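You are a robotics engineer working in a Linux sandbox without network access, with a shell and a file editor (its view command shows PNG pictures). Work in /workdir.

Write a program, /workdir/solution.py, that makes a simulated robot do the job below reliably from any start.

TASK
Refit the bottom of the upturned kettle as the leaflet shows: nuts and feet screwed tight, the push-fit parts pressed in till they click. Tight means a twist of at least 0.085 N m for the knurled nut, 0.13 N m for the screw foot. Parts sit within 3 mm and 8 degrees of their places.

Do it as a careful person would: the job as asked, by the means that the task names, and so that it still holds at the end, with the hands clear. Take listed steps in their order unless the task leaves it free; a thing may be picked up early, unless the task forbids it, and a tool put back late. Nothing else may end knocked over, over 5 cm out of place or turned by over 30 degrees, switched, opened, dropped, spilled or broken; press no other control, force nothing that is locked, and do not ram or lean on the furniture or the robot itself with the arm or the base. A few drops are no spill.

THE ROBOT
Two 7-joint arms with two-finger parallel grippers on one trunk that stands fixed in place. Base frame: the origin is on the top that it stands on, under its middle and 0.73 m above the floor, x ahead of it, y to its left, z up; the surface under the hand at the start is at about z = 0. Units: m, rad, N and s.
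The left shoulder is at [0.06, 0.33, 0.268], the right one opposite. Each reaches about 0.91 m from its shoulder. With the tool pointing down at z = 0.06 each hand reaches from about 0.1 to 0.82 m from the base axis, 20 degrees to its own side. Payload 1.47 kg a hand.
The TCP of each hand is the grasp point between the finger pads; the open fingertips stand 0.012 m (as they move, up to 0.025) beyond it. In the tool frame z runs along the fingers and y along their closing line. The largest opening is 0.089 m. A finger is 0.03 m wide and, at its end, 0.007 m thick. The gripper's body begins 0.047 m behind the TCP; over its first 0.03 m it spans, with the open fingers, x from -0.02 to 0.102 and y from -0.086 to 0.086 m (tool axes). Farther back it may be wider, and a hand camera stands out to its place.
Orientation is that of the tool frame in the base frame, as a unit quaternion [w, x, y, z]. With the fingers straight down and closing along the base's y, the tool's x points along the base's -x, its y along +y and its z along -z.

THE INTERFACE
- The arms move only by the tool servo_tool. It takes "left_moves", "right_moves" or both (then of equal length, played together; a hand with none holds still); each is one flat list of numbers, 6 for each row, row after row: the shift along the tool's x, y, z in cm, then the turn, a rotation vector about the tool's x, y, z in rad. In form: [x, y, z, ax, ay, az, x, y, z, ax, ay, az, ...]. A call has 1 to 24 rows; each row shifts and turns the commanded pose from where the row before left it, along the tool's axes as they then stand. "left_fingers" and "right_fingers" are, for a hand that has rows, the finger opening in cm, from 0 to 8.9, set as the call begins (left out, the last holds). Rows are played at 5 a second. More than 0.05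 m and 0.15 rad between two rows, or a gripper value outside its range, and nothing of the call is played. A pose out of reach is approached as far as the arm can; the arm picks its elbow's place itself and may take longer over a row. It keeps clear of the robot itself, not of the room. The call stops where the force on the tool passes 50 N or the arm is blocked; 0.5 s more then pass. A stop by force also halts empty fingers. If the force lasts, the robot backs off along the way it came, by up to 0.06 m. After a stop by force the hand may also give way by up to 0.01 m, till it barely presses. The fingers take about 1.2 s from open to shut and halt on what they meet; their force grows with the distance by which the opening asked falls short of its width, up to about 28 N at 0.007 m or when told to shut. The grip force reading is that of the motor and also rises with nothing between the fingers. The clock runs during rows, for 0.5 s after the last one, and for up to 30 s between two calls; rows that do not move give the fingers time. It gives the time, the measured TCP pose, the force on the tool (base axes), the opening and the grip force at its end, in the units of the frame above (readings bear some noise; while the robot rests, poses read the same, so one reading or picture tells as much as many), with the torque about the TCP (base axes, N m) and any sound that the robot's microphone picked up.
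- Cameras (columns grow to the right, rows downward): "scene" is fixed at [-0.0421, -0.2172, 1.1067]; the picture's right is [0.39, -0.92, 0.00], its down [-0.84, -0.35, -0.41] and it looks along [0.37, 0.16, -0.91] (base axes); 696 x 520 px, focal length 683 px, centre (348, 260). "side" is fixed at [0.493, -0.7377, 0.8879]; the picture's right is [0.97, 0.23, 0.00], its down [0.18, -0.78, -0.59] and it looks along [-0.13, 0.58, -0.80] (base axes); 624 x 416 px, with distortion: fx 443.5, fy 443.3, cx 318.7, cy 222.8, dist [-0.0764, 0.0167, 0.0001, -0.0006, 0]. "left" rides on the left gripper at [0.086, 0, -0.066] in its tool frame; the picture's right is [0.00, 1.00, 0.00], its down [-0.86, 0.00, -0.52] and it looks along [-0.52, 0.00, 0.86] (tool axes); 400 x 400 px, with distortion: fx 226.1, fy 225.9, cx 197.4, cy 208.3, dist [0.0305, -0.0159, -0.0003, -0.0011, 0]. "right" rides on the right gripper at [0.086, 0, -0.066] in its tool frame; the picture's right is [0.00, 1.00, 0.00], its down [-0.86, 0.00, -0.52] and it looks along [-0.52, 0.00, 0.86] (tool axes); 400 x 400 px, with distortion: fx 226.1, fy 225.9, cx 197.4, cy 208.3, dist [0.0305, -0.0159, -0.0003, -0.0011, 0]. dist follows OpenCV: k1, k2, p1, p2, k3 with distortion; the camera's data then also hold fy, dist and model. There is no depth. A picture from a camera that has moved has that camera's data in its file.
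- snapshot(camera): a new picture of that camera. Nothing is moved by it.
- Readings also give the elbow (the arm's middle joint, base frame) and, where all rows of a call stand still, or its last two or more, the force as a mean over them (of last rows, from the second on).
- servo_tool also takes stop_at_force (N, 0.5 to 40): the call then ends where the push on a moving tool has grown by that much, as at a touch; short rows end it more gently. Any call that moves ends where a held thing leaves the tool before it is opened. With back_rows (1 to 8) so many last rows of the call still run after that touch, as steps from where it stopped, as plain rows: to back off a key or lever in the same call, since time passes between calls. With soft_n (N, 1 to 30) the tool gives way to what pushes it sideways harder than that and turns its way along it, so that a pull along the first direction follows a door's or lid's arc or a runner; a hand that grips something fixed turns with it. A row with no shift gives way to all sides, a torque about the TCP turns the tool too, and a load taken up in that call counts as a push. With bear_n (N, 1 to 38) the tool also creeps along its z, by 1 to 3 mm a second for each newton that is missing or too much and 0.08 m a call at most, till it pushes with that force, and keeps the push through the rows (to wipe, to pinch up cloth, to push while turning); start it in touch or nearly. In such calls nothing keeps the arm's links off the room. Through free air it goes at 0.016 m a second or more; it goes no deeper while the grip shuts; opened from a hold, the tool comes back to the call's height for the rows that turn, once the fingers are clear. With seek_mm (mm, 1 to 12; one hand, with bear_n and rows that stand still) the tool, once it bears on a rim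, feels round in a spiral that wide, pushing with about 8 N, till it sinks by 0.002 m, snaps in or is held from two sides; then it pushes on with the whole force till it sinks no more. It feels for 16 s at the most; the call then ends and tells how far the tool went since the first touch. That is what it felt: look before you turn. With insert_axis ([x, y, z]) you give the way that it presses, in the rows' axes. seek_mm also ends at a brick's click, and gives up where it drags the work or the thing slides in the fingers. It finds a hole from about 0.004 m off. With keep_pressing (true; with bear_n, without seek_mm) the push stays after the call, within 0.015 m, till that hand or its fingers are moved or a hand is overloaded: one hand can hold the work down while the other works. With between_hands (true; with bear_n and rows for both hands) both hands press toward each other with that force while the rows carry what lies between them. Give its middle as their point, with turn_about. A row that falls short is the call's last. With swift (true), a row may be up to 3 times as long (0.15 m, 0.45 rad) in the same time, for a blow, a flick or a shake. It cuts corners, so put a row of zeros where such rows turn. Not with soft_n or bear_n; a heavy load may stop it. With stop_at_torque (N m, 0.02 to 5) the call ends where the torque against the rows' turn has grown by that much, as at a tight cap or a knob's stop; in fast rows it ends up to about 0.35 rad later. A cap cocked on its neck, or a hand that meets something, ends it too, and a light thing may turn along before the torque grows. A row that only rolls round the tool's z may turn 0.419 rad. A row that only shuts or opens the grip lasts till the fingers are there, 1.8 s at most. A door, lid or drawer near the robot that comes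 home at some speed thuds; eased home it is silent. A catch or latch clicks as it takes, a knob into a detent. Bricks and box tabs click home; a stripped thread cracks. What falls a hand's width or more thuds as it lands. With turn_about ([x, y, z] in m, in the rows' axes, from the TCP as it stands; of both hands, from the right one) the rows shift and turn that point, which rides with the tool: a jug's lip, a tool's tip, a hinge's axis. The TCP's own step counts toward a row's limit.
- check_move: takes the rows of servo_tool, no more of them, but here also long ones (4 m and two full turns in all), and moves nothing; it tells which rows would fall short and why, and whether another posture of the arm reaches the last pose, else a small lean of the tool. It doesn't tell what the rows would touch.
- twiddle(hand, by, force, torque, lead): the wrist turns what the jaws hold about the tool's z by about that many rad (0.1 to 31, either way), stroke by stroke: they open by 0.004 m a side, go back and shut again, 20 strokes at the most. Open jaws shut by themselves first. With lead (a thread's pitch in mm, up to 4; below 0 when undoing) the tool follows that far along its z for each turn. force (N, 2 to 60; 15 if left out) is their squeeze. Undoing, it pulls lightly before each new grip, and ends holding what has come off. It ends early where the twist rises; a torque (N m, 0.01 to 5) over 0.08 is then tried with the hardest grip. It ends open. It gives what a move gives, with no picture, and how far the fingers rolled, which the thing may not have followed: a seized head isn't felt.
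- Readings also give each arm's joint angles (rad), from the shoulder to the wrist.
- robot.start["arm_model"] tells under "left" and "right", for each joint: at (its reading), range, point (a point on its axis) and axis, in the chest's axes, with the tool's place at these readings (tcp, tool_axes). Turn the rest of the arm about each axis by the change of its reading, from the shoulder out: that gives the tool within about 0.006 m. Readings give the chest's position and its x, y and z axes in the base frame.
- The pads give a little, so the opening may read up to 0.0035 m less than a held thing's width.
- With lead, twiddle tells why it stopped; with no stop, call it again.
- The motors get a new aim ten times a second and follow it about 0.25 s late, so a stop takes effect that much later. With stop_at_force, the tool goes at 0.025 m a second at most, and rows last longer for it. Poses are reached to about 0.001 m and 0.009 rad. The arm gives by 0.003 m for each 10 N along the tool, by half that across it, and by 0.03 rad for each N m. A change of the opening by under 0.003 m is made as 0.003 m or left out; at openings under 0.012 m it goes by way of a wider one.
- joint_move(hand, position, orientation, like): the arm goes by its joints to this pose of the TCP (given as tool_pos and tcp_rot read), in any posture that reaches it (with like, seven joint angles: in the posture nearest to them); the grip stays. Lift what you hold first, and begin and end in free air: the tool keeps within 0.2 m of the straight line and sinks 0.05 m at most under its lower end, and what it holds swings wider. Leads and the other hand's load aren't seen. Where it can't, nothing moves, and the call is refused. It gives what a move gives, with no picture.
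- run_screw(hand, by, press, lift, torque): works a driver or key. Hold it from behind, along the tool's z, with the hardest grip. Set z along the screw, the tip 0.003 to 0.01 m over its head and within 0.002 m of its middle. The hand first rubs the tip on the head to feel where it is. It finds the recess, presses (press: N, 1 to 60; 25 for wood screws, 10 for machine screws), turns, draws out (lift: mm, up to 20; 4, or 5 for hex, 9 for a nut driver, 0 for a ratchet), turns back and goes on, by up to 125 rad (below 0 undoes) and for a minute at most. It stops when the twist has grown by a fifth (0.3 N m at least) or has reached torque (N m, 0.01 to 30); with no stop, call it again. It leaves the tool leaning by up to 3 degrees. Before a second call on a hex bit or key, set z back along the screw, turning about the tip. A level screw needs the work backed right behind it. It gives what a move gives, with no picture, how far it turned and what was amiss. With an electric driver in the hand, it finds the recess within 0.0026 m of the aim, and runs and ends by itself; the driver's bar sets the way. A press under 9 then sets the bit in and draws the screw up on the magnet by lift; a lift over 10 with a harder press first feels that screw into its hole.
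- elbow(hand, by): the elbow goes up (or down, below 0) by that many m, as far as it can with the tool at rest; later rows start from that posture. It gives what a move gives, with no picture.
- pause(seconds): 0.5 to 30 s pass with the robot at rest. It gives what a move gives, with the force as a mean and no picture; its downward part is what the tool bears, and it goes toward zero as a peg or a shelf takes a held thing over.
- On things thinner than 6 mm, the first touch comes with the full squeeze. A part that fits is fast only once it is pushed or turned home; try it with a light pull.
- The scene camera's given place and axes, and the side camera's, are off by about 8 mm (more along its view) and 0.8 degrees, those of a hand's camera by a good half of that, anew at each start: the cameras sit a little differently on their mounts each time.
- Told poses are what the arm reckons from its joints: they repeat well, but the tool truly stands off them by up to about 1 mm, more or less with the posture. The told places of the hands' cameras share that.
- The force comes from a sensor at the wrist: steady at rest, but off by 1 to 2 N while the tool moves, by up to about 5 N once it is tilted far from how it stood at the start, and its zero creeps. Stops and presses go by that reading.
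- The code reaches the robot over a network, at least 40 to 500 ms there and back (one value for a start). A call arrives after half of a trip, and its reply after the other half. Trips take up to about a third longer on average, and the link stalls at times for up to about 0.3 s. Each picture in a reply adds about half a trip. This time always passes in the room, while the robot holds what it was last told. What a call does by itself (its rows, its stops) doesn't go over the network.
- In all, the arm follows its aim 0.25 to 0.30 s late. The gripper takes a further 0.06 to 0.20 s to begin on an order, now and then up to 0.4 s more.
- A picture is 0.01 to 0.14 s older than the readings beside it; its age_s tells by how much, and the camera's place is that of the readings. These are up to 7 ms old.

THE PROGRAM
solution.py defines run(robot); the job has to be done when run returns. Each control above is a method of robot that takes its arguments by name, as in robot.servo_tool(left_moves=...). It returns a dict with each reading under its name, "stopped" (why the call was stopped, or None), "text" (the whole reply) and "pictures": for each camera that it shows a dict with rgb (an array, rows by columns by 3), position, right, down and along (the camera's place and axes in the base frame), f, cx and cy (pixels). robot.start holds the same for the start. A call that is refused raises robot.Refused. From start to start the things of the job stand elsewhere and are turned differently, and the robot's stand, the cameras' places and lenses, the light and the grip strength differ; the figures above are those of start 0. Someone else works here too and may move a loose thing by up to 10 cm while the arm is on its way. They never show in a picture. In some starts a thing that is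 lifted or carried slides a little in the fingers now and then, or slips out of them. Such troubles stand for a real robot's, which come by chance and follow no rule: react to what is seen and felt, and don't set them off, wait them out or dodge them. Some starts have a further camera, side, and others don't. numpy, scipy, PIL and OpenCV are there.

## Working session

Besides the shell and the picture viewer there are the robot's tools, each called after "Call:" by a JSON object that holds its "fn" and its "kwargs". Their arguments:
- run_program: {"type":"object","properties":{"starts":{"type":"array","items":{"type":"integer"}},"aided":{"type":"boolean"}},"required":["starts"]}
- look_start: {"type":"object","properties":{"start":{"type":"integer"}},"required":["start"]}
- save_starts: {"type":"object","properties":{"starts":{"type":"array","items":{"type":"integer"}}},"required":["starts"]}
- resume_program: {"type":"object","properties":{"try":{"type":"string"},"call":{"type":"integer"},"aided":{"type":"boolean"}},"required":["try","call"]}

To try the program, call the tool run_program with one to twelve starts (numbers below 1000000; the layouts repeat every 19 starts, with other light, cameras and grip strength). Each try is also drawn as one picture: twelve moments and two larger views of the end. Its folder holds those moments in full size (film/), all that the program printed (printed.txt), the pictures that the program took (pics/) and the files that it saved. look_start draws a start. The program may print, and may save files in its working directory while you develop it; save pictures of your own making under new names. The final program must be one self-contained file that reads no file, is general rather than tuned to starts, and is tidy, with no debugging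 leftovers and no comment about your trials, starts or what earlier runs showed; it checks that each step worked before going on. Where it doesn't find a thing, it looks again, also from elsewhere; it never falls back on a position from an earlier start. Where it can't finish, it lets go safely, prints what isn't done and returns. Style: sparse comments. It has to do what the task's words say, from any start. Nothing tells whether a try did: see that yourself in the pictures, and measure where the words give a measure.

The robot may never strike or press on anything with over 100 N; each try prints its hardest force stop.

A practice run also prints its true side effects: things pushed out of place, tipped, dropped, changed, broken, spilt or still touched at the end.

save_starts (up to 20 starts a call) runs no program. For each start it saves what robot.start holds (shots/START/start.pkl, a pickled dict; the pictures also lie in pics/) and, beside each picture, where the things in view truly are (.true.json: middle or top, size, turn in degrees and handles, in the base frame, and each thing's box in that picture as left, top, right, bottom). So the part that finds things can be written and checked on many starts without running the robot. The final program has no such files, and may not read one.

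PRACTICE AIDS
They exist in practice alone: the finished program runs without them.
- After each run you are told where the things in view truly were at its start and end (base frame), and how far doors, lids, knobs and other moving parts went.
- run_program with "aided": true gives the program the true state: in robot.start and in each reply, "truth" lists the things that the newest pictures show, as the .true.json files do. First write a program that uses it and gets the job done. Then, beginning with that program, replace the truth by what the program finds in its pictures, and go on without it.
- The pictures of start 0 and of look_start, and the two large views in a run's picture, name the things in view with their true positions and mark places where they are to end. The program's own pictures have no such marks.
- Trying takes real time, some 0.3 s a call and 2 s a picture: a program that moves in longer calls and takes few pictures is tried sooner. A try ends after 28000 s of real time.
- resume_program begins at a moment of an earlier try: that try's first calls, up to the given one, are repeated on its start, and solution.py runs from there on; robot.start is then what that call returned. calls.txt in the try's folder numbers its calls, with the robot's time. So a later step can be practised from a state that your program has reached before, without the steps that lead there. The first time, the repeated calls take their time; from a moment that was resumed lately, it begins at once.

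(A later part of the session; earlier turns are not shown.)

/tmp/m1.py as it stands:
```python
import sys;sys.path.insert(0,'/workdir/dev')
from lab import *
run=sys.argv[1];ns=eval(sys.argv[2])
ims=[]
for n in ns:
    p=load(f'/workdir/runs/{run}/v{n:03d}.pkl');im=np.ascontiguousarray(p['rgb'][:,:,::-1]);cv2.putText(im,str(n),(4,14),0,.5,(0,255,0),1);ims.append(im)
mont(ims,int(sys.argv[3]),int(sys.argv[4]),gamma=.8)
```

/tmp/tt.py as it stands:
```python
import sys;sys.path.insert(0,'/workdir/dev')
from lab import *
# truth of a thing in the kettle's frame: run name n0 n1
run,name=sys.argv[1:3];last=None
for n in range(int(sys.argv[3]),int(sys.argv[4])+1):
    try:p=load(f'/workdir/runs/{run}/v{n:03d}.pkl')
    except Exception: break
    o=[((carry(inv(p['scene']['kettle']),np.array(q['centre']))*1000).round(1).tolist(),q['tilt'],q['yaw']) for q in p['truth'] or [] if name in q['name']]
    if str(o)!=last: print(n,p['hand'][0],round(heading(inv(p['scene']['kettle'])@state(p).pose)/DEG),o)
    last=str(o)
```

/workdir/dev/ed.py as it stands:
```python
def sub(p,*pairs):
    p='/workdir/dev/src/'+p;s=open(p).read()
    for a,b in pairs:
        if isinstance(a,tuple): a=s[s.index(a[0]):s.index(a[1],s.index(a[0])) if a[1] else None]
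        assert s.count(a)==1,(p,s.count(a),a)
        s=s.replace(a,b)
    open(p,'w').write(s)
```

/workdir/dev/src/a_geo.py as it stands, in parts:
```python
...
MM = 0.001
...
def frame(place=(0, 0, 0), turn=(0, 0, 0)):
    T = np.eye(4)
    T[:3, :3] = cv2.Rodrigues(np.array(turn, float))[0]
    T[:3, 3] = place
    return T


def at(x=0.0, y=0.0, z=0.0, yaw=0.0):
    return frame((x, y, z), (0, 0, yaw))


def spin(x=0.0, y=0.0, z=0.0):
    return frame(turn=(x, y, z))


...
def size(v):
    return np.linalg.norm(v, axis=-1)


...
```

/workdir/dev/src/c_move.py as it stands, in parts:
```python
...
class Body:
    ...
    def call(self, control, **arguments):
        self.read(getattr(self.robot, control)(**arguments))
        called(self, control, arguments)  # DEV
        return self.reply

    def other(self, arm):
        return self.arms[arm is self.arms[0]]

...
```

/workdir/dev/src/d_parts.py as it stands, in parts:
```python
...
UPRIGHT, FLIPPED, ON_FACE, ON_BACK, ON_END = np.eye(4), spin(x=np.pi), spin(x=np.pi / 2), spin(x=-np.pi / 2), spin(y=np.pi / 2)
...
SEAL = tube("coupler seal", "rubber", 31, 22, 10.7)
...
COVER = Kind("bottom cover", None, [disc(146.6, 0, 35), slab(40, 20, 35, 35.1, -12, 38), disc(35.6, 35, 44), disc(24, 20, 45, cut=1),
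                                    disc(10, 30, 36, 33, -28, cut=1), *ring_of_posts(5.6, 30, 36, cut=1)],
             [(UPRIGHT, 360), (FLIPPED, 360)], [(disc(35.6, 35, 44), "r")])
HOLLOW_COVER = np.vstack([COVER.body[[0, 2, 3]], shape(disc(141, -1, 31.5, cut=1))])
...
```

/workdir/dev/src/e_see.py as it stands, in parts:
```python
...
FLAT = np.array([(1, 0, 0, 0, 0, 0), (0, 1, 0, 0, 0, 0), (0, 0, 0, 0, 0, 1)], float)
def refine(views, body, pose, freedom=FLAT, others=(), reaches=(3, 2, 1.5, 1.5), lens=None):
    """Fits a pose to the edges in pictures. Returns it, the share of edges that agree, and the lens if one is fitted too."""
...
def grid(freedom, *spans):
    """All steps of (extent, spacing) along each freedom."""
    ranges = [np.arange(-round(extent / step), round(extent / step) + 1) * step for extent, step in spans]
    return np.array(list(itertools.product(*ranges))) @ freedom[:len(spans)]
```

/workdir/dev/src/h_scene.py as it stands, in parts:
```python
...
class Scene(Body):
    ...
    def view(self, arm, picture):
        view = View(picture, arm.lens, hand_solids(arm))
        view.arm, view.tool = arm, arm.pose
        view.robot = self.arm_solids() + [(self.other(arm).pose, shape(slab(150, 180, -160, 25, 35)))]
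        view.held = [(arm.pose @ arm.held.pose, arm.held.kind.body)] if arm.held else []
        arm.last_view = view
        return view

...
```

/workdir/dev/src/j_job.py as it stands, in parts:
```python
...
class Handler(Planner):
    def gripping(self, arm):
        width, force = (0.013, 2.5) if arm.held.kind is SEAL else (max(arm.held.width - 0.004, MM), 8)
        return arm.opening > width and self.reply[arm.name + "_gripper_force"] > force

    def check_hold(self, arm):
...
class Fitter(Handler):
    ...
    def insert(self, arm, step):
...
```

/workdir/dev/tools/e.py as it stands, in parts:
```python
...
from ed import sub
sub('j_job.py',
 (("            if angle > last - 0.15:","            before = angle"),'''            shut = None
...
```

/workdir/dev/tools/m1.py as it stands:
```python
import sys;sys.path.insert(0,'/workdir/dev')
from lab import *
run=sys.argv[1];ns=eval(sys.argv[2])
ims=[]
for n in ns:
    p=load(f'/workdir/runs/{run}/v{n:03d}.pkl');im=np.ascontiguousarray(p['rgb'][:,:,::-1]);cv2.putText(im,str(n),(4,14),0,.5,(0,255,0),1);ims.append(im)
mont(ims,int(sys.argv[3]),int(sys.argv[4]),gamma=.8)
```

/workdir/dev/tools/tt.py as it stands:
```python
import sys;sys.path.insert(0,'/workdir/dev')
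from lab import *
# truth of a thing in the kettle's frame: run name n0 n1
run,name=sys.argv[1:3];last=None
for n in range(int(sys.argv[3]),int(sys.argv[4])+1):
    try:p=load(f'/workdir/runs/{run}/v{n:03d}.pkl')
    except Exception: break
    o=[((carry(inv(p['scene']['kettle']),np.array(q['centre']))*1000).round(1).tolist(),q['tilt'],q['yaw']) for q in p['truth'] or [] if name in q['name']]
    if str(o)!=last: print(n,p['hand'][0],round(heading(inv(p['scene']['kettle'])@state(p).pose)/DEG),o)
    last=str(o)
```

View /tmp/a.png

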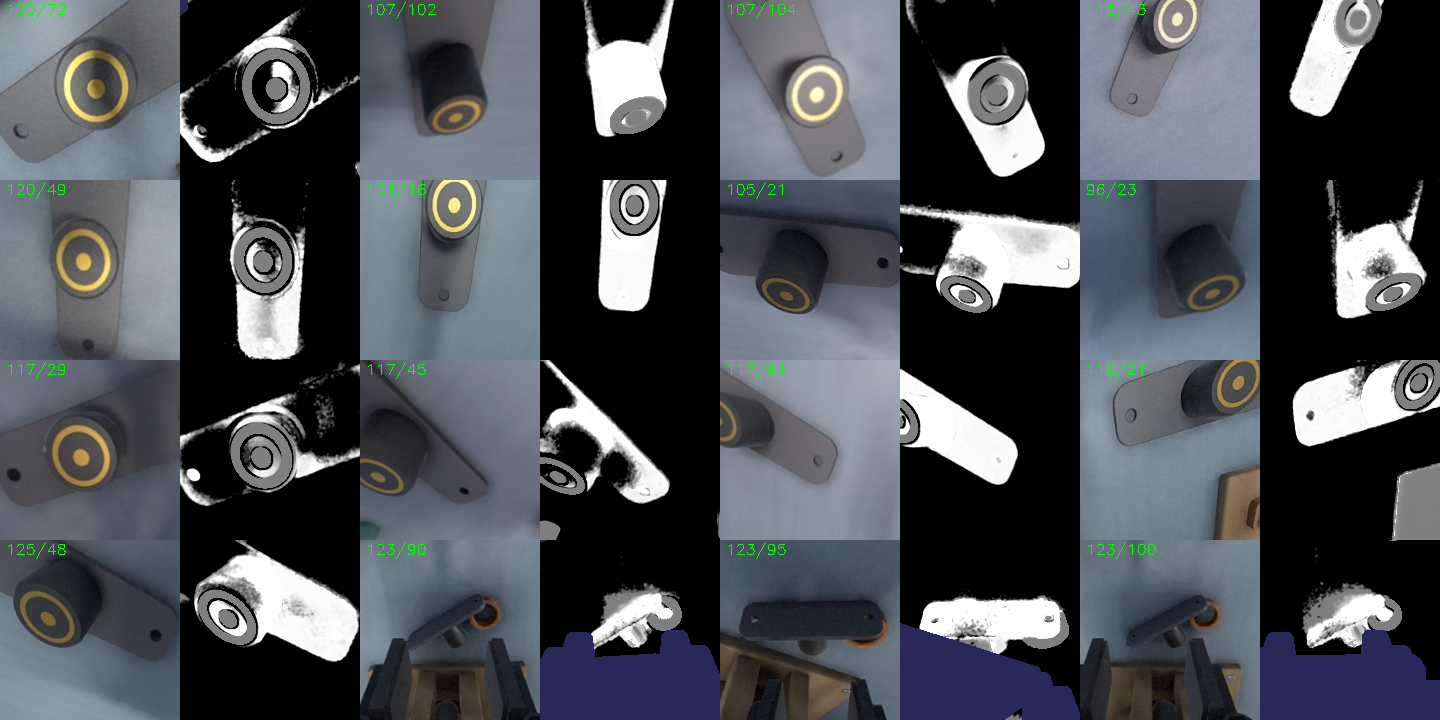

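```bash
cd /workdir && python3 - <<'EOF'
import sys;sys.path.insert(0,'dev')
from ed import sub
sub('j_job.py',('''        width, force = (0.013, 2.5) if arm.held.kind is SEAL else (max(arm.held.width - 0.004, MM), 8)
        return arm.opening > width and self.reply[arm.name + "_gripper_force"] > force
''','''        """Where the opening and the grip's force disagree, both are read again."""
        width, force = (0.013, 2.5) if arm.held.kind is SEAL else (max(arm.held.width - 0.004, MM), 8)
        for _ in range(6):
            if arm.opening <= width or self.reply[arm.name + "_gripper_force"] > force:
                return arm.opening > width
            self.call("pause", seconds=0.5)
        return False
'''))
EOF
cat dev/src/f_find.py | sed -n 60,142p; awk '/STEP bottom cover/{c++} c>=1' runs/055_start114/log.txt | cut -c1-200 | head -40; python3 /tmp/m1.py 055_start114 "[108,109,110,111,112,113,114,115]" 4 400
```

```text
    def unpack(v):
        return frame(v[:3], v[3:6]), at(v[6], v[7], KETTLE_TOP, v[8])

    def errors(v):
        lens, kettle = unpack(v)
        off = [view.pixels(carry(inv(view.told @ lens) @ kettle, points)) - pixels for view, pixels in zip(views, shown)]
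        return np.r_[np.ravel(off), v[:6] / 0.01]

    lens, kettle = unpack(optimize.least_squares(errors, np.r_[np.zeros(6), fits[0][:2, 3], heading(fits[0])], loss="soft_l1").x)
    for view in views:
        view.pose = view.told @ lens
    return refine(views, KETTLE, kettle, reaches=(2.5, 2, 1.5, 1.5), lens=lens)


def spot_cover(view, clear):
    """The cover's pose on the table, and how well it fits."""
    cells = level_cells(at(*view.on_level(view.centre, 0)[0]), 0.34, 0.34, 0.035)
    middle, distinct = spot_circle(view, cells, 0.0733, sample(np.float32(clear), view.project(cells)))
    pose = at(*middle[:2])
    if distinct < 0.22:
        return pose, 0.0
    sight = np.arctan2(*(middle - view.pose[:3, 3])[1::-1])
    ways = np.c_[at(yaw=sight)[:2, :2].T, np.zeros((2, 4))]
    pose = search([view], COVER.body[:1], pose, grid(ways, (0.048, 0.002), (0.008, 0.002)))
    pose = refine([view], COVER.body[:1], pose, FLAT[:2])[0]
    return refine([view], COVER.body, turn_by_marks(view, pose, COVER.body[[1, 4, 5, 6, 7]], 0.035))[:2]


def spot_upturned_cover(view, rough):
    """The same for a cover that lies with its open side up."""
    pose = search([view], HOLLOW_COVER, rough @ COVER.resting(FLIPPED), grid(FLAT, (0.021, 0.0015), (0.021, 0.0015)), every=2)
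    pose, agree, _ = refine([view], HOLLOW_COVER, pose, FLAT[:2])
    return turn_by_marks(view, pose, COVER.body[4:], 0.0315), agree


def turn_by_marks(view, pose, marks, level):
    points, along = shown_edges(view, marks * (1, 1, 1, 1, 1, 0, 0, 0) + (0, 0, 0, 0, 0, level, level + 0.1 * MM, 0), pose)
    poses = stepped(pose, grid(FLAT[::-1], (np.pi, 0.02), (0.001, 0.001), (0.001, 0.001)))
    return poses[edge_scores(view, poses, points, along).argmax()]


def spot_leaflet(views, masks):
    """The pose of the leaflet's lower edge: its face covers most of what is less blue than the table."""
    maps = []
    for view, clear in zip(views, masks):
        warmth = np.log(cv2.GaussianBlur(view.rgb, (0, 0), 1.5) + 6) @ np.float32([0.15, 0.85, -1])
        maps.append(np.float32(np.clip((warmth - np.percentile(warmth[:240], 35)) / 0.05 - 1.6, -1, 1) * clear))
    pose = at(0.55)
    for count, spans in (9, [(0.3, 0.03), (0.5, 0.03), (1.3, 0.1)]), (24, [(0.035, 0.007), (0.035, 0.007), (0.1, 0.025)]):
        shares = (np.arange(count) + 0.5) / count
        face = np.array([(0, 0.43 * (y - 0.5), 0.305 * z) for y in shares for z in shares])
        poses, scores = stepped(pose, grid(FLAT, *spans)), 0
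        for view, warm in zip(views, maps):
            seen = inv(view.pose) @ poses @ LEAFLET_LEAN
            local = carry(seen, face)
            pixels = view.pixels(local)
            area = np.abs((seen[:, :3, 0] * seen[:, :3, 3]).sum(1, keepdims=True)) / np.maximum(local[..., 2], 0.25) ** 3
            scores = scores + (sample(warm, pixels) * view.holds(pixels) * area).sum(1)
        pose = poses[scores.argmax()]
    pose = search(views, LEAFLET, pose @ LEAFLET_LEAN, grid(FLAT, (0.015, 0.003), (0.036, 0.004), (0.12, 0.015)))
    return pose @ inv(LEAFLET_LEAN)


def spot_walls(views, masks, leaflet):
    """The feet of the walls behind and beside the leaflet, x pointing into them."""
    walls = []
    for middle, width in (at(0.3), 0.7), (at(-0.25, 0.4, yaw=np.pi / 2), 0.4), (at(-0.25, -0.4, yaw=-np.pi / 2), 0.4):
        cells = level_cells(leaflet @ middle, 0.16, width)
        fields = np.zeros((2,) + cells.shape[:2], np.float32)
        for view, mask in zip(views, masks):
            pixels = view.project(cells)
            clear = sample(np.float32(mask), pixels) * view.holds(pixels)
            fields += [clear * grain(view, cells, 2.5).real, clear]
        found = []
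        for yaw in np.arange(-4, 4.1, 0.5) * DEG:
            shear = np.float32([[1, 0, 0], [yaw, 1, -yaw * cells.shape[1] / 2]])
            line, count = (ndimage.uniform_filter1d(cv2.warpAffine(a, shear, a.shape[::-1]).sum(1), 5) for a in fields)
            line = line / (count + 60)
            row = np.argmax(line > 0.8 * line.max())
            found.append((line.max(), leaflet @ middle @ at(row * CELL - 0.16, yaw=yaw)))
        walls.append(max(found, key=lambda wall: wall[0]))
    note("WALLS", [(round(float(s), 2), w[:2, 3].round(3), round(heading(w) / DEG, 1)) for s, w in walls])  # DEV
    return [pose for strength, pose in walls if strength > 0.3]
 1466.6  985 STEP bottom cover
 1466.6  985 plan bottom cover right cost 1.86 0.47 lean 0 final [ 435.2 -391.    22. ] [0. 0. 1.]
 1471.7  988 [v105 right real 1988 cpu 150]
 1471.7  988 kettle [ 404.34 -119.63] -89.41 0.69
 1479.2  993 [v106 right real 1993 cpu 150]
 1479.2  993 scan [('bottom cover', [434.0, -388.0, 22.0], 0.62)]
 1479.2  993 plan bottom cover right cost 1.76 0.47 lean 0 final [ 434.  -387.8   22. ] [0. 0. 1.]
 1486.9  998 pick width 35.0 of 35.6 off [-0.09  0.28  0.15]
 1488.0 1000 [v107 right real 2000 cpu 151]
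 1491.3 1002 STOPPED stopped (right hand): the held thing left the tool; the commanded pose is now the measured one [0.112, -0.168, 0.04, 2.005, 0.003, 1.297, -0.78] [0.126, -0.167, 0.06, 1.933, 0.01,
 1491.3 1002 TROUBLE stopped (right hand): the held thing left the tool; the commanded pose is now the measured one
 1491.3 1002 TROUBLE the bottom cover slipped out
 1492.6 1003 STEP bottom cover
 1492.6 1003 SURVEY right 194 left 1568 75
 1497.8 1006 [v108 right real 2012 cpu 153]
 1497.8 1006 scan []
 1497.8 1006 SURVEY right 104 left 1398 74
 1502.5 1009 [v109 right real 2017 cpu 155]
 1502.5 1009 scan [('screw foot', [545.0, -152.0, 7.0], 0.77)]
 1502.5 1009 SURVEY right 78 left 1303 73
 1502.5 1009 SURVEY left 428 left 1568 105
 1512.4 1013 [v110 left real 2026 cpu 157]
 1512.4 1013 scan []
 1512.4 1013 SURVEY left 371 left 1145 104
 1520.4 1017 [v111 left real 2032 cpu 158]
 1520.4 1017 scan [('ceramic spacer', [535.0, -270.0, 6.0], 0.17)]
 1520.4 1017 SURVEY left 177 left 781 103
 1529.5 1021 [v112 left real 2040 cpu 160]
 1529.5 1021 scan []
 1529.5 1021 SURVEY right 229 left 611 102
 1537.7 1025 [v113 right real 2046 cpu 160]
 1537.7 1025 scan []
 1537.7 1025 SURVEY right 101 left 391 101
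 1542.5 1029 [v114 right real 2049 cpu 161]
 1542.5 1029 scan []
 1542.5 1029 SURVEY right 82 left 300 100
 1548.3 1032 [v115 right real 2054 cpu 161]
 1548.3 1032 scan []
 1548.3 1032 SURVEY right 52 left 231 99
 1552.9 1035 [v116 right real 2057 cpu 162]
```

View /tmp/a.png

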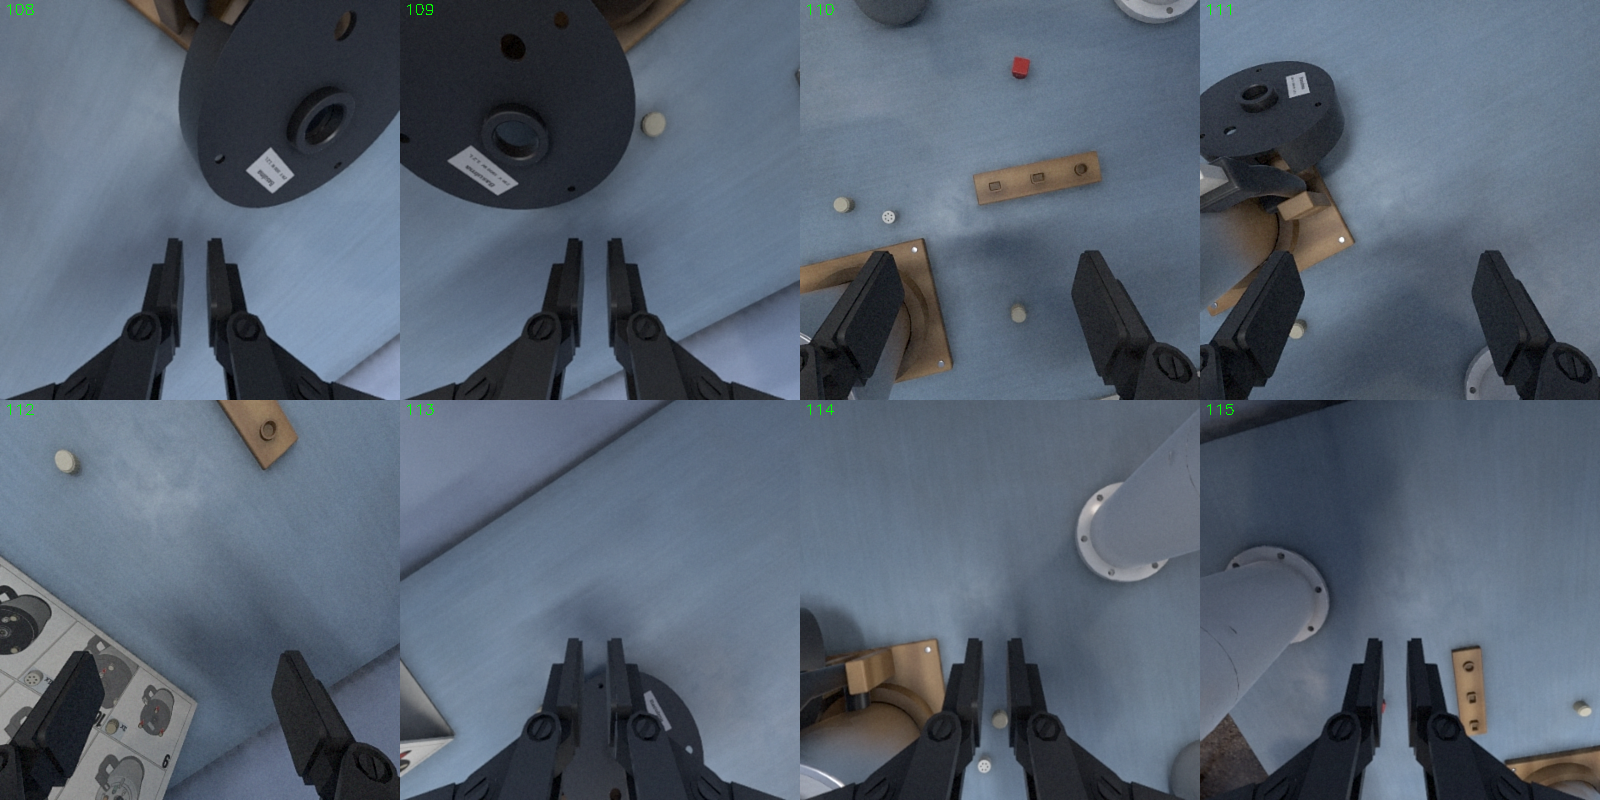

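```bash
cd /workdir && cat dev/src/i_grasp.py
```

```text
# ---------------------------------------------------------------- planning grasps

PAD_GAP = 1.7 * MM


class Plan:
    """A way to a tool pose: by the joints to the hover pose, then straight in."""

    def __init__(self, cost, arm, goal, hover, posture, opening, tag):
        self.cost, self.arm, self.goal, self.hover, self.posture, self.opening, self.tag = cost, arm, goal, hover, posture, opening, tag
        self.way = (hover - goal)[:3, 3] / apart(hover, goal)


class Grasp:
    """A tool pose in a part's frame; lay is the turn to set the part down in, None where it goes to the kettle."""

    def __init__(self, pose, width, cost=0.0, lay=None):
        self.pose, self.width, self.cost, self.lay = pose, width, cost, lay
        self.onward = None


def closings(kind, up):
    """The level lines that a part can be pinched along: prism, frame (y along the line, z up) and width."""
    for prism, axes in kind.pinches:
        low, high = bounds(prism)
        if axes != "r":
            lines = [np.eye(3)["xyz".index(axis)] for axis in axes]
        elif abs(up[2]) > 0.7:
            lines = np.c_[np.cos(ROUND), np.sin(ROUND), 0 * ROUND][:12]
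        else:
            lines = [np.cross(UP, up) / size(up[:2])]
        for line in lines:
            if abs(line @ up) < 0.45:
                ahead = np.cross(line, up) / size(np.cross(line, up))
                T = at(*(low + high) / 2)
                T[:3, :3] = np.c_[ahead, line, np.cross(ahead, line)]
                yield prism, T, 2 * prism[0, 2] if axes == "r" else np.abs(line) @ (high - low)


def fitting_grasps(step):
    """Grasps from straight above on the upright part."""
    for _, T, width in closings(step.kind, UP):
        if width < 0.05:
            for half in 0, np.pi:
                yield Grasp(at(*T[:2, 3], step.tip + fingertip(width), heading(T) + half) @ DOWN, width)


def moving_grasps(thing, righting, cramped=False):
    """Grasps to set a part down elsewhere: as it lies or, with the hand leaning one way and then the other,
    a quarter turn nearer upright. For a cramped place there are also grasps with the pads' edges."""
    kind, up = thing.kind, thing.pose[2, :3]
    filling = carry(inv(thing.pose), thing.filling())
    face = np.mgrid[-16:16.1, 0:1, -16:16.1].reshape(3, -1).T * MM
    aside, deep = np.mgrid[-20:20.1, -5:14:0.5].reshape(2, -1) * MM
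    zones = np.digitize(aside, (-0.012, -0.006, 0.006, 0.012)) * 2 + (deep > 0.003) if cramped else 0 * aside
    for prism, T, width in closings(kind, up):
        touch = face[depth(prism, carry(T, face + (0, width / 2 - 0.25 * MM, 0))) < 0]
        points = carry(inv(T), filling)
        turns = [0] if not righting else [turn for turn in (np.pi / 2, -np.pi / 2) if (spin(y=turn) @ inv(T))[2, 2] > up[2] + 0.5]
        for turn in turns:
            leans = -np.sign(turn) * np.array([30, 36, 45, 54, 60]) if turn else np.array([0, 20, -20, 35, -35, 50, -50, 60, -60])
            for lean in leans * DEG:
                x, _, z = (touch @ spin(y=lean)[:3, :3]).T
                covered = ((np.abs(x - aside[:, None]) < PAD - MM) & (z > -deep[:, None]) & (z < 0.024 - deep[:, None])).sum(1) / len(touch)
                before, after = (-aside * np.sin(a) - deep * np.cos(a) - PAD * abs(np.sin(a)) - carry(spin(y=b), points)[:, 2].min()
                                 for a, b in ((lean, 0), (lean + turn, turn)))
                drop = np.maximum(PAD_GAP - after, 0)
                cost = 0.7 / (covered + 0.02) + 20 * np.abs(aside) + 0.8 * lean ** 2 + (drop > 0) + drop * (300 + 900 * (kind.extent[2] > 0.02))
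                cost += 3 * (kind is PILOT and width > 0.02)
                for floor, zone in itertools.product((PAD_GAP,) if turn or cramped else (PAD_GAP, 0.005, 0.008), set(zones)):
                    allowed = (before >= floor) & (covered > 0.13) & (zones == zone)
                    i = np.where(allowed, cost, np.inf).argmin()
                    if allowed[i]:
                        for half in 0, np.pi:
                            pose = T @ spin(y=lean) @ at(aside[i], 0, fingertip(width) - deep[i], half) @ DOWN
                            lay = (spin(y=turn) @ inv(T) if turn else thing.pose).copy()
                            lay[:3, 3] = 0
                            if carry(at(z=drop[i]) @ kind.resting(lay) @ pose, palm_balls(width + 0.012)[:, :3]).T[2].min() > 0.026:
                                yield Grasp(pose, width, cost[i], lay)


def wall_grasps():
    """Grasps on the wall of the upturned cover; near a screw hole they keep clear of its notch."""
    for hole, aside, half in itertools.product((60, 180, 300), (-28, -14, 0, 14, 28), (-90, 90)):
        yield Grasp(at(yaw=(hole + aside) * DEG) @ at(0.0713, 0, 0.02 - fingertip(0.005), half * DEG), 0.005, lay=UPRIGHT)


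class Planner(Scene):
    def __init__(self, robot):
        super().__init__(robot)
        self.seating = {}
        self.tried = []
        self.stay = 1.5

    def fine_gap(self, poses, opening):
        """How far the hand keeps from everything but the table under its fingers."""
        near = [thing.solid for thing in self.loose if size(poses[:, :3, 3] - thing.middle).min() < 0.2 and not thing.open_above]
        solids = self.room + near + [(self.kettle, KETTLE_BULK), (self.kettle, self.assembly())]
        fingers, palm = finger_balls(opening), palm_balls(opening)
        return np.minimum(clearance(solids, carry(poses, fingers[:, :3]), fingers[:, 3], 0.01),
                          clearance(solids + [TABLE], carry(poses, palm[:, :3]), palm[:, 3] + 0.004, 0.01))

    def plans(self, arms, goals, opening, costs=None, tags=None):
        """Plans for those tool poses that can be reached, straight down or along the fingers."""
        goals = np.array(goals)
        gaps = self.fine_gap(goals, opening)
        free = np.flatnonzero(gaps > 0.3 * MM)
        leaning = free[goals[free, 2, 2] > -0.98]
        index, ways = np.r_[free, leaning], np.vstack([np.tile(UP, (len(free), 1)), -goals[leaning, :3, 2]])
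        if not len(index):
            return []
        goals, gaps, rise = goals[index], gaps[index], np.full(len(index), 0.05)
        for _ in range(12):
            cramped = self.hand_gap(arms[0], moved(goals, ways * rise[:, None]), opening) < 0.012
            rise += 0.01 * cramped
            if not cramped.any():
                break
        for share in 0.12, 0.3, 0.5, 0.75:
            gaps = np.minimum(gaps, self.fine_gap(moved(goals, ways * rise[:, None] * share), opening))
        keep = np.flatnonzero(~cramped & (gaps > 0.3 * MM))
        hovers = moved(goals, ways * rise[:, None])
        out = []
        for arm in arms if len(keep) else []:
            for k, q, cost in zip(keep, *self.postures(arm, hovers[keep], opening, [goals[keep]])):
                cost += 400 * max(0.0055 - gaps[k], 0) + 8 * rise[k] + (0 if costs is None else costs[index[k]])
                cost += sum(3 for old in self.tried if old.arm is arm and apart(old.goal, goals[k]) < 0.025 and size(turn_of(inv(old.goal) @ goals[k])) < 0.5)
                if np.isfinite(cost):
                    out.append(Plan(cost, arm, goals[k], hovers[k], q, opening, index[k] if tags is None else tags[index[k]]))
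        return out

    def stands_at(self, arm, pose):
        return apart(arm.pose, pose) < 0.016 and size(turn_of(inv(arm.pose) @ pose)) < 0.22

    def cheapest(self, plans):
        """The best plan; one whose hover pose the hand already has counts for more."""
        return min(filter(None, plans), key=lambda plan: plan.cost - self.stay * self.stands_at(plan.arm, plan.hover), default=None)

    def seat_plans(self, arms, step, grasp):
        """Plans to bring a part in this grasp to its seat, at each turn that suits it."""
        yaws = np.arange(0, 2 * np.pi - 0.01, step.kind.period or 15 * DEG)
        return self.plans(arms, [self.kettle @ step.seat @ at(yaw=yaw) @ grasp.pose for yaw in yaws], grasp.width + 0.006)

    def best_grasp(self, thing, grasps, arms):
        best = None
        grasps = sorted(grasps, key=lambda grasp: grasp.cost)
        for margin, extra in (0.012, 0), (0.007, 2.5):
            for first in range(0, len(grasps), 48):
                for width in {round(grasp.width, 4) for grasp in grasps[first:first + 48]}:
                    some = [grasp for grasp in grasps[first:first + 48] if round(grasp.width, 4) == width]
                    if best is None or some[0].cost + extra < best.cost + self.stay - 0.5:
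                        costs = [grasp.cost + extra for grasp in some]
                        plans = self.plans(arms, [thing.pose @ grasp.pose for grasp in some], min(width + margin, 0.0885), costs, some)
                        best = self.cheapest(plans + [best])
        return best

    def seating_grasps(self, arm, step):
        """The grasps with which an arm can bring the step's part to its seat."""
        if self.seating.get(arm, (None,))[0] is not step:
            grasps, onward, load, arm.load = list(fitting_grasps(step)), {}, arm.load, arm.load[:0]
            for grasp in grasps:
                key = round((heading(grasp.pose) + 1e-3) % step.kind.period, 2) if step.kind.period else 0
                if key not in onward:
                    onward[key] = min(self.seat_plans([arm], step, grasp), key=lambda plan: plan.cost, default=None)
                grasp.onward = onward[key]
                grasp.cost = grasp.onward.cost if grasp.onward else np.inf
            self.seating[arm], arm.load = (step, [grasp for grasp in grasps if grasp.onward]), load
        return self.seating[arm][1]

    def plan_grasp(self, thing, step):
        """The grasp that takes a part to its seat or, failing that, one that brings it nearer to being so taken."""
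        if thing.open_above:
            return self.best_grasp(thing, wall_grasps(), self.arms)
        plan = None
        if not thing.propped:
            righting = [] if thing.upright else list(moving_grasps(thing, True))
            choices = [self.seating_grasps(arm, step) if thing.upright else righting for arm in self.arms]
            plan = self.cheapest([self.best_grasp(thing, grasps, [arm]) for arm, grasps in zip(self.arms, choices)])
        excess = plan.cost - min(grasp.cost for grasps in choices for grasp in grasps) if plan else np.inf
        if excess > 2.5 + 3 * thing.shifts:
            shift = self.best_grasp(thing, moving_grasps(thing, False), self.arms)
            if shift and shift.cost + 0.5 < excess:
                return shift
        return plan or self.best_grasp(thing, moving_grasps(thing, False, True), self.arms)

    def free_spots(self, arms, kind):
        """Bare places on the table with room for the hand, the best first."""
        radius = size(kind.extent[:2]) / 2
        tall = self.room + [(self.kettle, KETTLE_HULL)] + [(at(*arm.base), shape(disc(150, 0, 300))) for arm in self.arms]
        column = self.cells[:, None] + UP * np.array([[0.01], [0.15]])
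        roomy = clearance(tall, column, 0.0, 0.16)
        around = clearance([thing.solid for thing in self.loose], column[:, :1], radius, 0.06)
        bare = np.array([self.bare[size(self.cells - cell) < radius + 0.022].all() for cell in self.cells])
        cost = 1.5 * size((self.cells - arms[0].pose[:3, 3])[:, :2]) - 7 * roomy - 14 * around
        cost += sum(5 * np.maximum(np.abs(size(self.cells - arm.base) - 0.38) - 0.08, 0) for arm in arms)
        cost += 3 * (~bare | (np.abs(self.cells[:, 1]) + radius > 0.54)) + 9 * (around < 0.02) + 9 * (roomy < 0.05 + radius)
        spots = []
        for _ in range(6):
            spots.append((self.cells[cost.argmin()], cost.min()))
            cost = cost + 9 * (size(self.cells - spots[-1][0]) < 0.07)
        return spots

    def onward_costs(self, step, places, resting):
        """What it costs to take a part again from each place."""
        if resting[2, 2] > 0.97:
            options = [(arm, grasp) for arm in self.arms for grasp in self.seating_grasps(arm, step)[:4 if step.kind.period else 1]]
        else:
            grasps = sorted(moving_grasps(Thing(step.kind, resting, 1), True), key=lambda grasp: grasp.cost)
            options = [(arm, grasp) for arm in self.arms for grasp in grasps[:3]]
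        costs, loads = np.full(len(places), 15.0), [arm.load for arm in self.arms]
        for arm, grasp in options:
            arm.load = arm.load[:0]
            for plan in self.plans([arm], places @ resting @ grasp.pose, min(grasp.width + 0.012, 0.0885)):
                costs[plan.tag] = min(costs[plan.tag], plan.cost + grasp.cost)
        self.arms[0].load, self.arms[1].load = loads
        return costs if step.kind.period or abs(resting[2, 2]) < 0.97 else np.repeat(costs.reshape(-1, 12).min(1), 12)

    def plan_put(self, arm, step, lay):
        """Where to set the held part down, so that it can be taken well from there. The plan's tag is the part as it will lie."""
        held = arm.held
        resting = held.kind.resting(lay)
        tool = resting @ inv(held.pose)
        drop = max(PAD_GAP - 0.7 * MM - carry(tool, [(x, 0, fingertip(held.width)) for x in (-PAD, PAD)])[:, 2].min(), 0)
        spots = self.free_spots([arm] if self.seating_grasps(arm, step) else [arm, self.other(arm)], held.kind)
        places = np.array([at(*spot[:2], 0, yaw) for spot, _ in spots for yaw in ROUND[::2]])
        costs = np.repeat([cost for _, cost in spots], 12) + self.onward_costs(step, places, resting)
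        things = [Thing(held.kind, place @ resting, 0.6) for place in places]
        plans = self.plans([arm], moved(places @ tool, drop * UP), min(held.width + 0.012, 0.0885), costs, things)
        if not plans:
            raise Trouble("no place to set the %s down" % held.kind.name)
        return self.cheapest(plans)
```

```bash
cd /workdir && sed -n 1,251p dev/src/e_see.py
```

```text
# ---------------------------------------------------------------- matching shapes to pictures

def hand_solids(arm):
    gap, tip = arm.opening / 2 / MM, fingertip(arm.opening) / MM
    prisms = []
    for s in (-1, 1):
        prisms += [slab(31, 7.5, tip - 14, tip, 0, s * (gap + 3.8)), slab(32, 15, tip - 42, tip - 11, 0, s * (gap + 7.6)),
                   slab(36, 34, -50, tip - 32, 0, s * (gap + 19)), slab(40, 50, -75, -25, 0, s * (gap + 25))]
    return [(arm.pose, shape(*prisms, slab(76, 100, -60, -47)))]


class View:
    """A picture with its camera; lens corrects the told place of the camera."""

    def __init__(self, picture, lens=np.eye(4), screens=()):
        self.told = at(*picture["position"])
        self.told[:3, :3] = Rotation.from_matrix(np.array([picture["right"], picture["down"], picture["along"]]).T).as_matrix()
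        self.pose = self.told @ lens
        self.focus = np.array([picture["f"], picture.get("fy", picture["f"])])
        self.centre = np.array([picture["cx"], picture["cy"]])
        self.dist = np.array(picture.get("dist", np.zeros(5)), float)
        self.screens = list(screens)
        self.rgb = picture["rgb"].astype(np.float32)
        self.limits = np.array(self.rgb.shape[1::-1])
        self.soft = cv2.GaussianBlur(np.sqrt(self.rgb + 12) * 20, (0, 0), 0.7)
        self.slopes = np.dstack([cv2.Sobel(self.soft, cv2.CV_32F, 1 - k, k, scale=1 / 8) for k in (0, 1)])

    def pixels(self, local):
        z = np.maximum(local[..., 2], 1e-3)
        x, y = local[..., 0] / z, local[..., 1] / z
        k1, k2, p1, p2, k3 = self.dist
        r = np.minimum(x * x + y * y, 2.0)
        g = 1 + r * (k1 + r * (k2 + r * k3))
        return np.stack([x * g + 2 * p1 * x * y + p2 * (r + 2 * x * x), y * g + p1 * (r + 2 * y * y) + 2 * p2 * x * y], -1) * self.focus + self.centre

    def project(self, points):
        return self.pixels(carry(inv(self.pose), points))

    def holds(self, pixels, border=4):
        return ((pixels > border) & (pixels < self.limits - 1 - border)).all(-1)

    def rays(self, pixels):
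        K = np.array([[self.focus[0], 0, self.centre[0]], [0, self.focus[1], self.centre[1]], [0, 0, 1]])
        flat = cv2.undistortPoints(np.array(pixels, float).reshape(-1, 1, 2), K, self.dist)[:, 0]
        rays = np.c_[flat, np.ones(len(flat))] @ self.pose[:3, :3].T
        return rays / size(rays)[:, None]

    def on_level(self, pixels, z):
        rays = self.rays(pixels)
        return self.pose[:3, 3] + rays * (z - self.pose[2, 3]) / np.minimum(rays[:, 2:], -0.05)

    def shadow(self, solids, margin=0):
        """The pixels that solids cover."""
        mask = np.zeros(self.rgb.shape[:2], np.uint8)
        for pose, body in solids:
            back = inv(self.pose) @ pose
            for prism in body[body[:, 7] == 0]:
                rim = outline(prism, min(max(prism[2:4]) / 4, 0.02))[0]
                heights = np.linspace(*prism[5:7], 2 + int((prism[6] - prism[5]) / 0.02))
                local = carry(back, np.vstack([np.c_[rim, np.full(len(rim), z)] for z in heights]))
                local = local[local[:, 2] > 0.3 * size(local)]
                if len(local) > 2:
                    cv2.fillConvexPoly(mask, cv2.convexHull(np.int32(16 * self.pixels(local))), 1, shift=4)
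        return cv2.dilate(mask, np.ones((2 * margin + 1,) * 2, np.uint8)) > 0

    def sees(self, points, solids=()):
        eye = self.pose[:3, 3]
        seen = self.holds(self.project(points))
        for pose, body in [*self.screens, *solids]:
            back = inv(pose)
            seen[seen] = ~blocked(body, carry(back, points[seen]), carry(back, eye))
        return seen


def blocked(body, points, eye):
    """Whether a shape stands between points and the eye."""
    way = eye - points
    way /= size(way)[:, None]
    low, high = bounds(body)
    with np.errstate(divide="ignore", invalid="ignore"):
        a, b = (low - points) / way, (high - points) / way
    t, end = np.maximum(np.minimum(a, b).max(1), 0.7 * MM), np.maximum(a, b).min(1)
    hit = np.zeros(len(points), bool)
    for _ in range(40):
        live = np.flatnonzero((t < end) & ~hit)
        if not len(live):
            break
        d = depth(body, points[live] + way[live] * t[live, None])
        hit[live] = d < -0.05 * MM
        t[live] += np.maximum(d, 0.7 * MM)
    return hit


def sample(image, pixels, how=cv2.INTER_LINEAR):
    flat = pixels.reshape(-1, 2).astype(np.float32)
    count = len(flat)
    grid = np.resize(flat, (count // 1000 + 1, min(count + 1, 1000), 2)) if count else np.zeros((1, 1, 2), np.float32)
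    out = cv2.remap(image, grid, None, how, borderMode=cv2.BORDER_REPLICATE)
    return out.reshape((-1,) + image.shape[2:])[:count].reshape(pixels.shape[:-1] + image.shape[2:])


def outline(prism, spacing):
    x, y, hx, hy, r = prism[:5]
    points, normals = [], []
    for i, corner in enumerate(np.array([(1, 1), (-1, 1), (-1, -1), (1, -1)]) * (hx - r, hy - r)):
        count = max(int(round(r * np.pi / 2 / spacing)), 3 if hx == hy == r else 0)
        angle = (i + (np.arange(count) + 0.5) / max(count, 1)) * np.pi / 2
        out = np.c_[np.cos(angle), np.sin(angle)]
        side = np.round([np.cos((i + 1) * np.pi / 2), np.sin((i + 1) * np.pi / 2)])
        run = corner * (2 * np.abs(side) - 2)
        count = int(np.ceil(size(run) / spacing))
        points += [corner + out * r, corner + side * r + run * ((np.arange(count) + 0.5) / max(count, 1))[:, None]]
        normals += [out, np.tile(side, (count, 1))]
    return np.vstack(points) + (x, y), np.vstack(normals)


def edges(body, eye, spacing):
    """Points and directions of the rims and flanks of a shape that show from the eye."""
    points, along = [], []
    for prism in body:
        x, y, hx, hy, r, z0, z1, cut = prism
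        step = spacing * (1 + min(hx, hy) / 0.04)
        rim, out = outline(prism, step)
        for z in {z0, z1, *([h for h in body[body[:, 7] == 0, 5:7].ravel() if z0 < h < z1] if cut else [])}:
            points.append(np.c_[rim, np.full(len(rim), z)])
            along.append(np.c_[-out[:, 1], out[:, 0], np.zeros(len(rim))])
        corners = np.array([(x + a * (hx - r), y + b * (hy - r)) for a in (-1, 1) for b in (-1, 1)]) - eye[:2]
        if cut or size(corners).min() <= r:
            continue
        middle = np.arctan2(y - eye[1], x - eye[0])
        angle, half = wrap(np.arctan2(corners[:, 1], corners[:, 0]) - middle), np.arcsin(r / size(corners))
        heights = np.arange(z0 + step / 2, z1, step)
        for s in (-1, 1):
            j = np.argmax(s * angle + half)
            a = middle + angle[j] + s * half[j]
            flank = eye[:2] + size(corners[j]) * np.cos(half[j]) * np.array([np.cos(a), np.sin(a)])
            points.append(np.c_[np.tile(flank, (len(heights), 1)), heights])
            along.append(np.tile(UP, (len(heights), 1)))
    points, along = np.vstack(points), np.vstack(along)
    keep = np.abs(depth(body, points)) < 0.06 * MM
    keep[keep] = ~blocked(body, points[keep], eye)
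    return points[keep], along[keep]


def shown_edges(view, body, pose, others=()):
    eye = carry(inv(pose), view.pose[:3, 3])
    points, along = edges(body, eye, 2.2 * size(eye) / view.focus[0])
    seen = view.sees(carry(pose, points), others)
    return points[seen], along[seen]


def across(view, pose, points, along):
    """Pixels of edge points and the directions across the edges there."""
    pixels = view.project(carry(pose, points))
    run = view.project(carry(pose, points + along * 1e-4)) - pixels
    return pixels, run[..., ::-1] * (1, -1) / (size(run)[..., None] + 1e-9)


def edge_scores(view, poses, points, along):
    """How well the edges of a shape show in the picture, from 0 to 1, for each pose."""
    if not len(points):
        return np.zeros(len(poses))
    pixels, normals = across(view, poses, points, along)
    slopes = np.stack([sample(view.slopes[..., k:k + 3], pixels) for k in (0, 3)], -1)
    strong = size((slopes * normals[..., None, :]).sum(-1))
    wrong = size((slopes * normals[..., None, ::-1] * (1, -1)).sum(-1))
    net = np.maximum(strong - wrong, 0) * view.holds(pixels)
    return (net / (net + 8)).mean(-1)


def nearest_edges(view, pixels, normals, reach):
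    steps = np.arange(-reach - 1, reach + 1.01, 0.5)
    line = pixels[:, None] + normals[:, None] * steps[:, None]
    side = normals[:, None, ::-1] * (1, -1)
    profile = sum(sample(view.soft, line + k * side, cv2.INTER_CUBIC) for k in (-1, 0, 1)) / 3
    slope, steps = size(profile[:, 2:] - profile[:, :-2]), steps[1:-1]
    peaks = slope[:, 1:-1] * ((slope[:, 1:-1] >= slope[:, 2:]) & (slope[:, 1:-1] >= slope[:, :-2]))
    i, j = np.arange(len(pixels)), (peaks * np.exp(-1.4 * (steps[1:-1] / reach) ** 2)).argmax(1) + 1
    a, b, c = slope[i, j - 1], slope[i, j], slope[i, j + 1]
    offset = steps[j] + 0.25 * np.clip((a - c) / np.minimum(a - 2 * b + c, -1e-6), -1, 1)
    return offset, np.clip((peaks[i, j - 1] - 2.5) / 18, 0, 1)


def nudged(pose, step):
    """Shifts a pose and turns it about its own origin, both along the base's axes."""
    out = spin(*step[3:]) @ pose
    out[:3, 3] = pose[:3, 3] + step[:3]
    return out


FLAT = np.array([(1, 0, 0, 0, 0, 0), (0, 1, 0, 0, 0, 0), (0, 0, 0, 0, 0, 1)], float)


def refine(views, body, pose, freedom=FLAT, others=(), reaches=(3, 2, 1.5, 1.5), lens=None):
    """Fits a pose to the edges in pictures. Returns it, the share of edges that agree, and the lens if one is fitted too."""
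    scale = np.where(size(freedom[:, :3]) > 0.5, 1e-4, 1e-4 / size(np.subtract(*bounds(body))) * 2)
    agree = 0.0
    for count, reach in enumerate(reaches):
        if count % 2 == 0:
            shown = [shown_edges(view, body, pose, others) for view in views]
        rows, errors, weights = [], [], []
        for view, (points, along) in zip(views, shown):
            pixels, normals = across(view, pose, points, along)
            offset, weight = nearest_edges(view, pixels, normals, reach)
            tried = [inv(view.pose) @ nudged(pose, step) for step in freedom * scale[:, None]]
            if lens is not None:
                tried += [inv(view.pose @ frame(step[:3], step[3:])) @ pose for step in LENS_STEPS]
            rows.append(((view.pixels(carry(np.array(tried), points)) - pixels) * normals).sum(-1).T)
            errors.append(offset)
            weights.append(weight)
        J, error, weight = np.vstack(rows), np.concatenate(errors), np.concatenate(weights)
        if len(error) < 8:
            return pose, 0.0, lens
        step = np.zeros(J.shape[1])
        for width in (reach / 2, reach / 3, 0.5, 0.4):
            left = error - J @ step
            w = weight / (1 + (left / width) ** 2)
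            step = np.linalg.solve(J.T @ (J * w[:, None]) + 2e-3 * np.eye(len(step)), J.T @ (w * error))
        agree = np.mean((np.abs(error - J @ step) < 0.8) * np.minimum(3 * weight, 1))
        pose = nudged(pose, (step[:len(scale)] * scale) @ freedom)
        if lens is not None:
            change = step[len(scale):] @ LENS_STEPS
            lens = lens @ frame(change[:3], change[3:])
            for view in views:
                view.pose = view.told @ lens
    return pose, agree, lens


LENS_STEPS = np.diag([1e-4] * 3 + [5e-4] * 3)


def stepped(pose, steps):
    poses = np.tile(pose, (len(steps), 1, 1))
    poses[:, :3, :3] = Rotation.from_rotvec(steps[:, 3:]).as_matrix() @ pose[:3, :3]
    poses[:, :3, 3] += steps[:, :3]
    return poses


def search(views, body, pose, steps, others=(), every=1):
    """The best of the poses that lie these steps away."""
    poses = stepped(pose, steps)
    scores = sum(edge_scores(view, poses, *(a[::every] for a in shown_edges(view, body, pose, others))) for view in views)
    return poses[scores.argmax()]


def grid(freedom, *spans):
    """All steps of (extent, spacing) along each freedom."""
    ranges = [np.arange(-round(extent / step), round(extent / step) + 1) * step for extent, step in spans]
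    return np.array(list(itertools.product(*ranges))) @ freedom[:len(spans)]
```

```bash
cd /workdir && python3 - <<'EOF'
import sys;sys.path.insert(0,'dev')
from ed import sub
sub('f_find.py',('''def turn_by_marks(view, pose, marks, level):
''','''def leaning_guesses(view, clear):
    """For each way that the cover's axis may point, the outlines of dark things vote for where its middle is."""
    slopes = [cv2.Sobel(cv2.GaussianBlur(view.soft.mean(2), (0, 0), 1.5), cv2.CV_32F, 1 - k, k) for k in (0, 1)]
    _, labels, stats, _ = cv2.connectedComponentsWithStats(cv2.Canny(*np.int16(slopes), 25, 60, L2gradient=True) * clear)
    lines = (stats[labels, 4] > 50) & (labels > 0)
    if lines.sum() < 100:
        return []
    pixels, run = np.argwhere(lines)[:, ::-1], np.c_[slopes[1][lines], -slopes[0][lines]]
    rays, eye = view.rays(pixels), view.pose[:3, 3]
    normals = np.cross(rays, view.rays(pixels + run / size(run)[:, None]))
    found = []
    for turn in grid(np.eye(3), (1.6, 0.07), (1.6, 0.07)):
        if size(turn) < 1.61:
            axis = spin(*turn)[:3, 2]
            radial = np.cross(np.cross(axis, normals), axis)
            touch = 0.0733 * radial / size(radial)[:, None] + 0.0175 * np.sign(normals @ axis)[:, None] * axis
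            height = 0.0733 * size(axis[:2]) + 0.0175 * axis[2]
            middles = eye + rays * (height + touch[:, 2:] - eye[2]) / np.minimum(rays[:, 2:], -0.05) - touch
            votes = np.exp(-spatial.distance.cdist(middles[::12], middles, "sqeuclidean") / 0.004 ** 2)
            votes = votes[votes.sum(1).argmax()]
            found.append((votes.sum(), frame(votes @ middles / votes.sum(), turn)))
    guesses = []
    for count, pose in sorted(found, key=lambda option: -option[0])[:60]:
        if count > 40 and all(abs(pose[:3, 2] @ other[:3, 2]) < 0.995 for other in guesses):
            guesses.append(pose)
    return [pose @ side @ at(z=-0.0175) for pose in guesses[:6] for side in (UPRIGHT, FLIPPED)]


def fit_leaning_cover(view, guess):
    hollow = (view.pose - guess)[:3, 3] @ guess[:3, 2] < 0
    body, free = HOLLOW_COVER[:3 + hollow], np.vstack([np.eye(6)[:3], own_freedom(guess)[3:5]])
    pose, agree, _ = refine([view], body, guess, free, reaches=(6, 5, 4, 3, 2, 2, 1.5, 1.5))
    return turn_by_marks(view, pose, *((COVER.body[4:], 0.0315) if hollow else (COVER.body[[1, 4, 5, 6, 7]], 0.035))), agree


def own_freedom(pose):
    """Shifts along, then turns about, a pose's own axes."""
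    return np.kron(np.eye(2), pose[:3, :3].T)


def turn_by_marks(view, pose, marks, level):
'''),("grid(FLAT[::-1], (np.pi, 0.02)","grid(own_freedom(pose)[[5, 1, 0]], (np.pi, 0.02)"))
EOF
head -16 dev/src/a_geo.py; python3 /tmp/tt.py 055_start114 "bottom cover" 107 111; ls runs/055_start114/v*.pkl | tail -1; ls runs | tail -30 | tr '\n' ' '
```

```text
"""Refits the bottom of the upturned kettle in the order of the leaflet.

Poses are 4x4 matrices in metres; shapes are written in millimetres.
"""
import copy
import itertools

import cv2
import numpy as np
from scipy import ndimage, optimize
from scipy.sparse import csgraph
from scipy.spatial.transform import Rotation

MM = 0.001
DEG = np.pi / 180
UP = np.array([0.0, 0.0, 1.0])
107 r 92 [([269.7, 26.9, -132.7], 0, 106.0)]
108 r -146 [([111.2, 79.5, -97.7], 32, 175.0)]
runs/055_start114/v158.pkl
041_start105 041_start107 041_start109 041_start110 041_start96 042_start101 043_start101 044_start101 045_start101 046_start101 047_start101 048_start101 049_start101 050_start101 051_start101 052_start89 053_start101 054_start101 055_start114 055_start115 055_start116 055_start117 055_start118 055_start119 055_start120 055_start121 055_start122 055_start123 055_start124 055_start125 
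```

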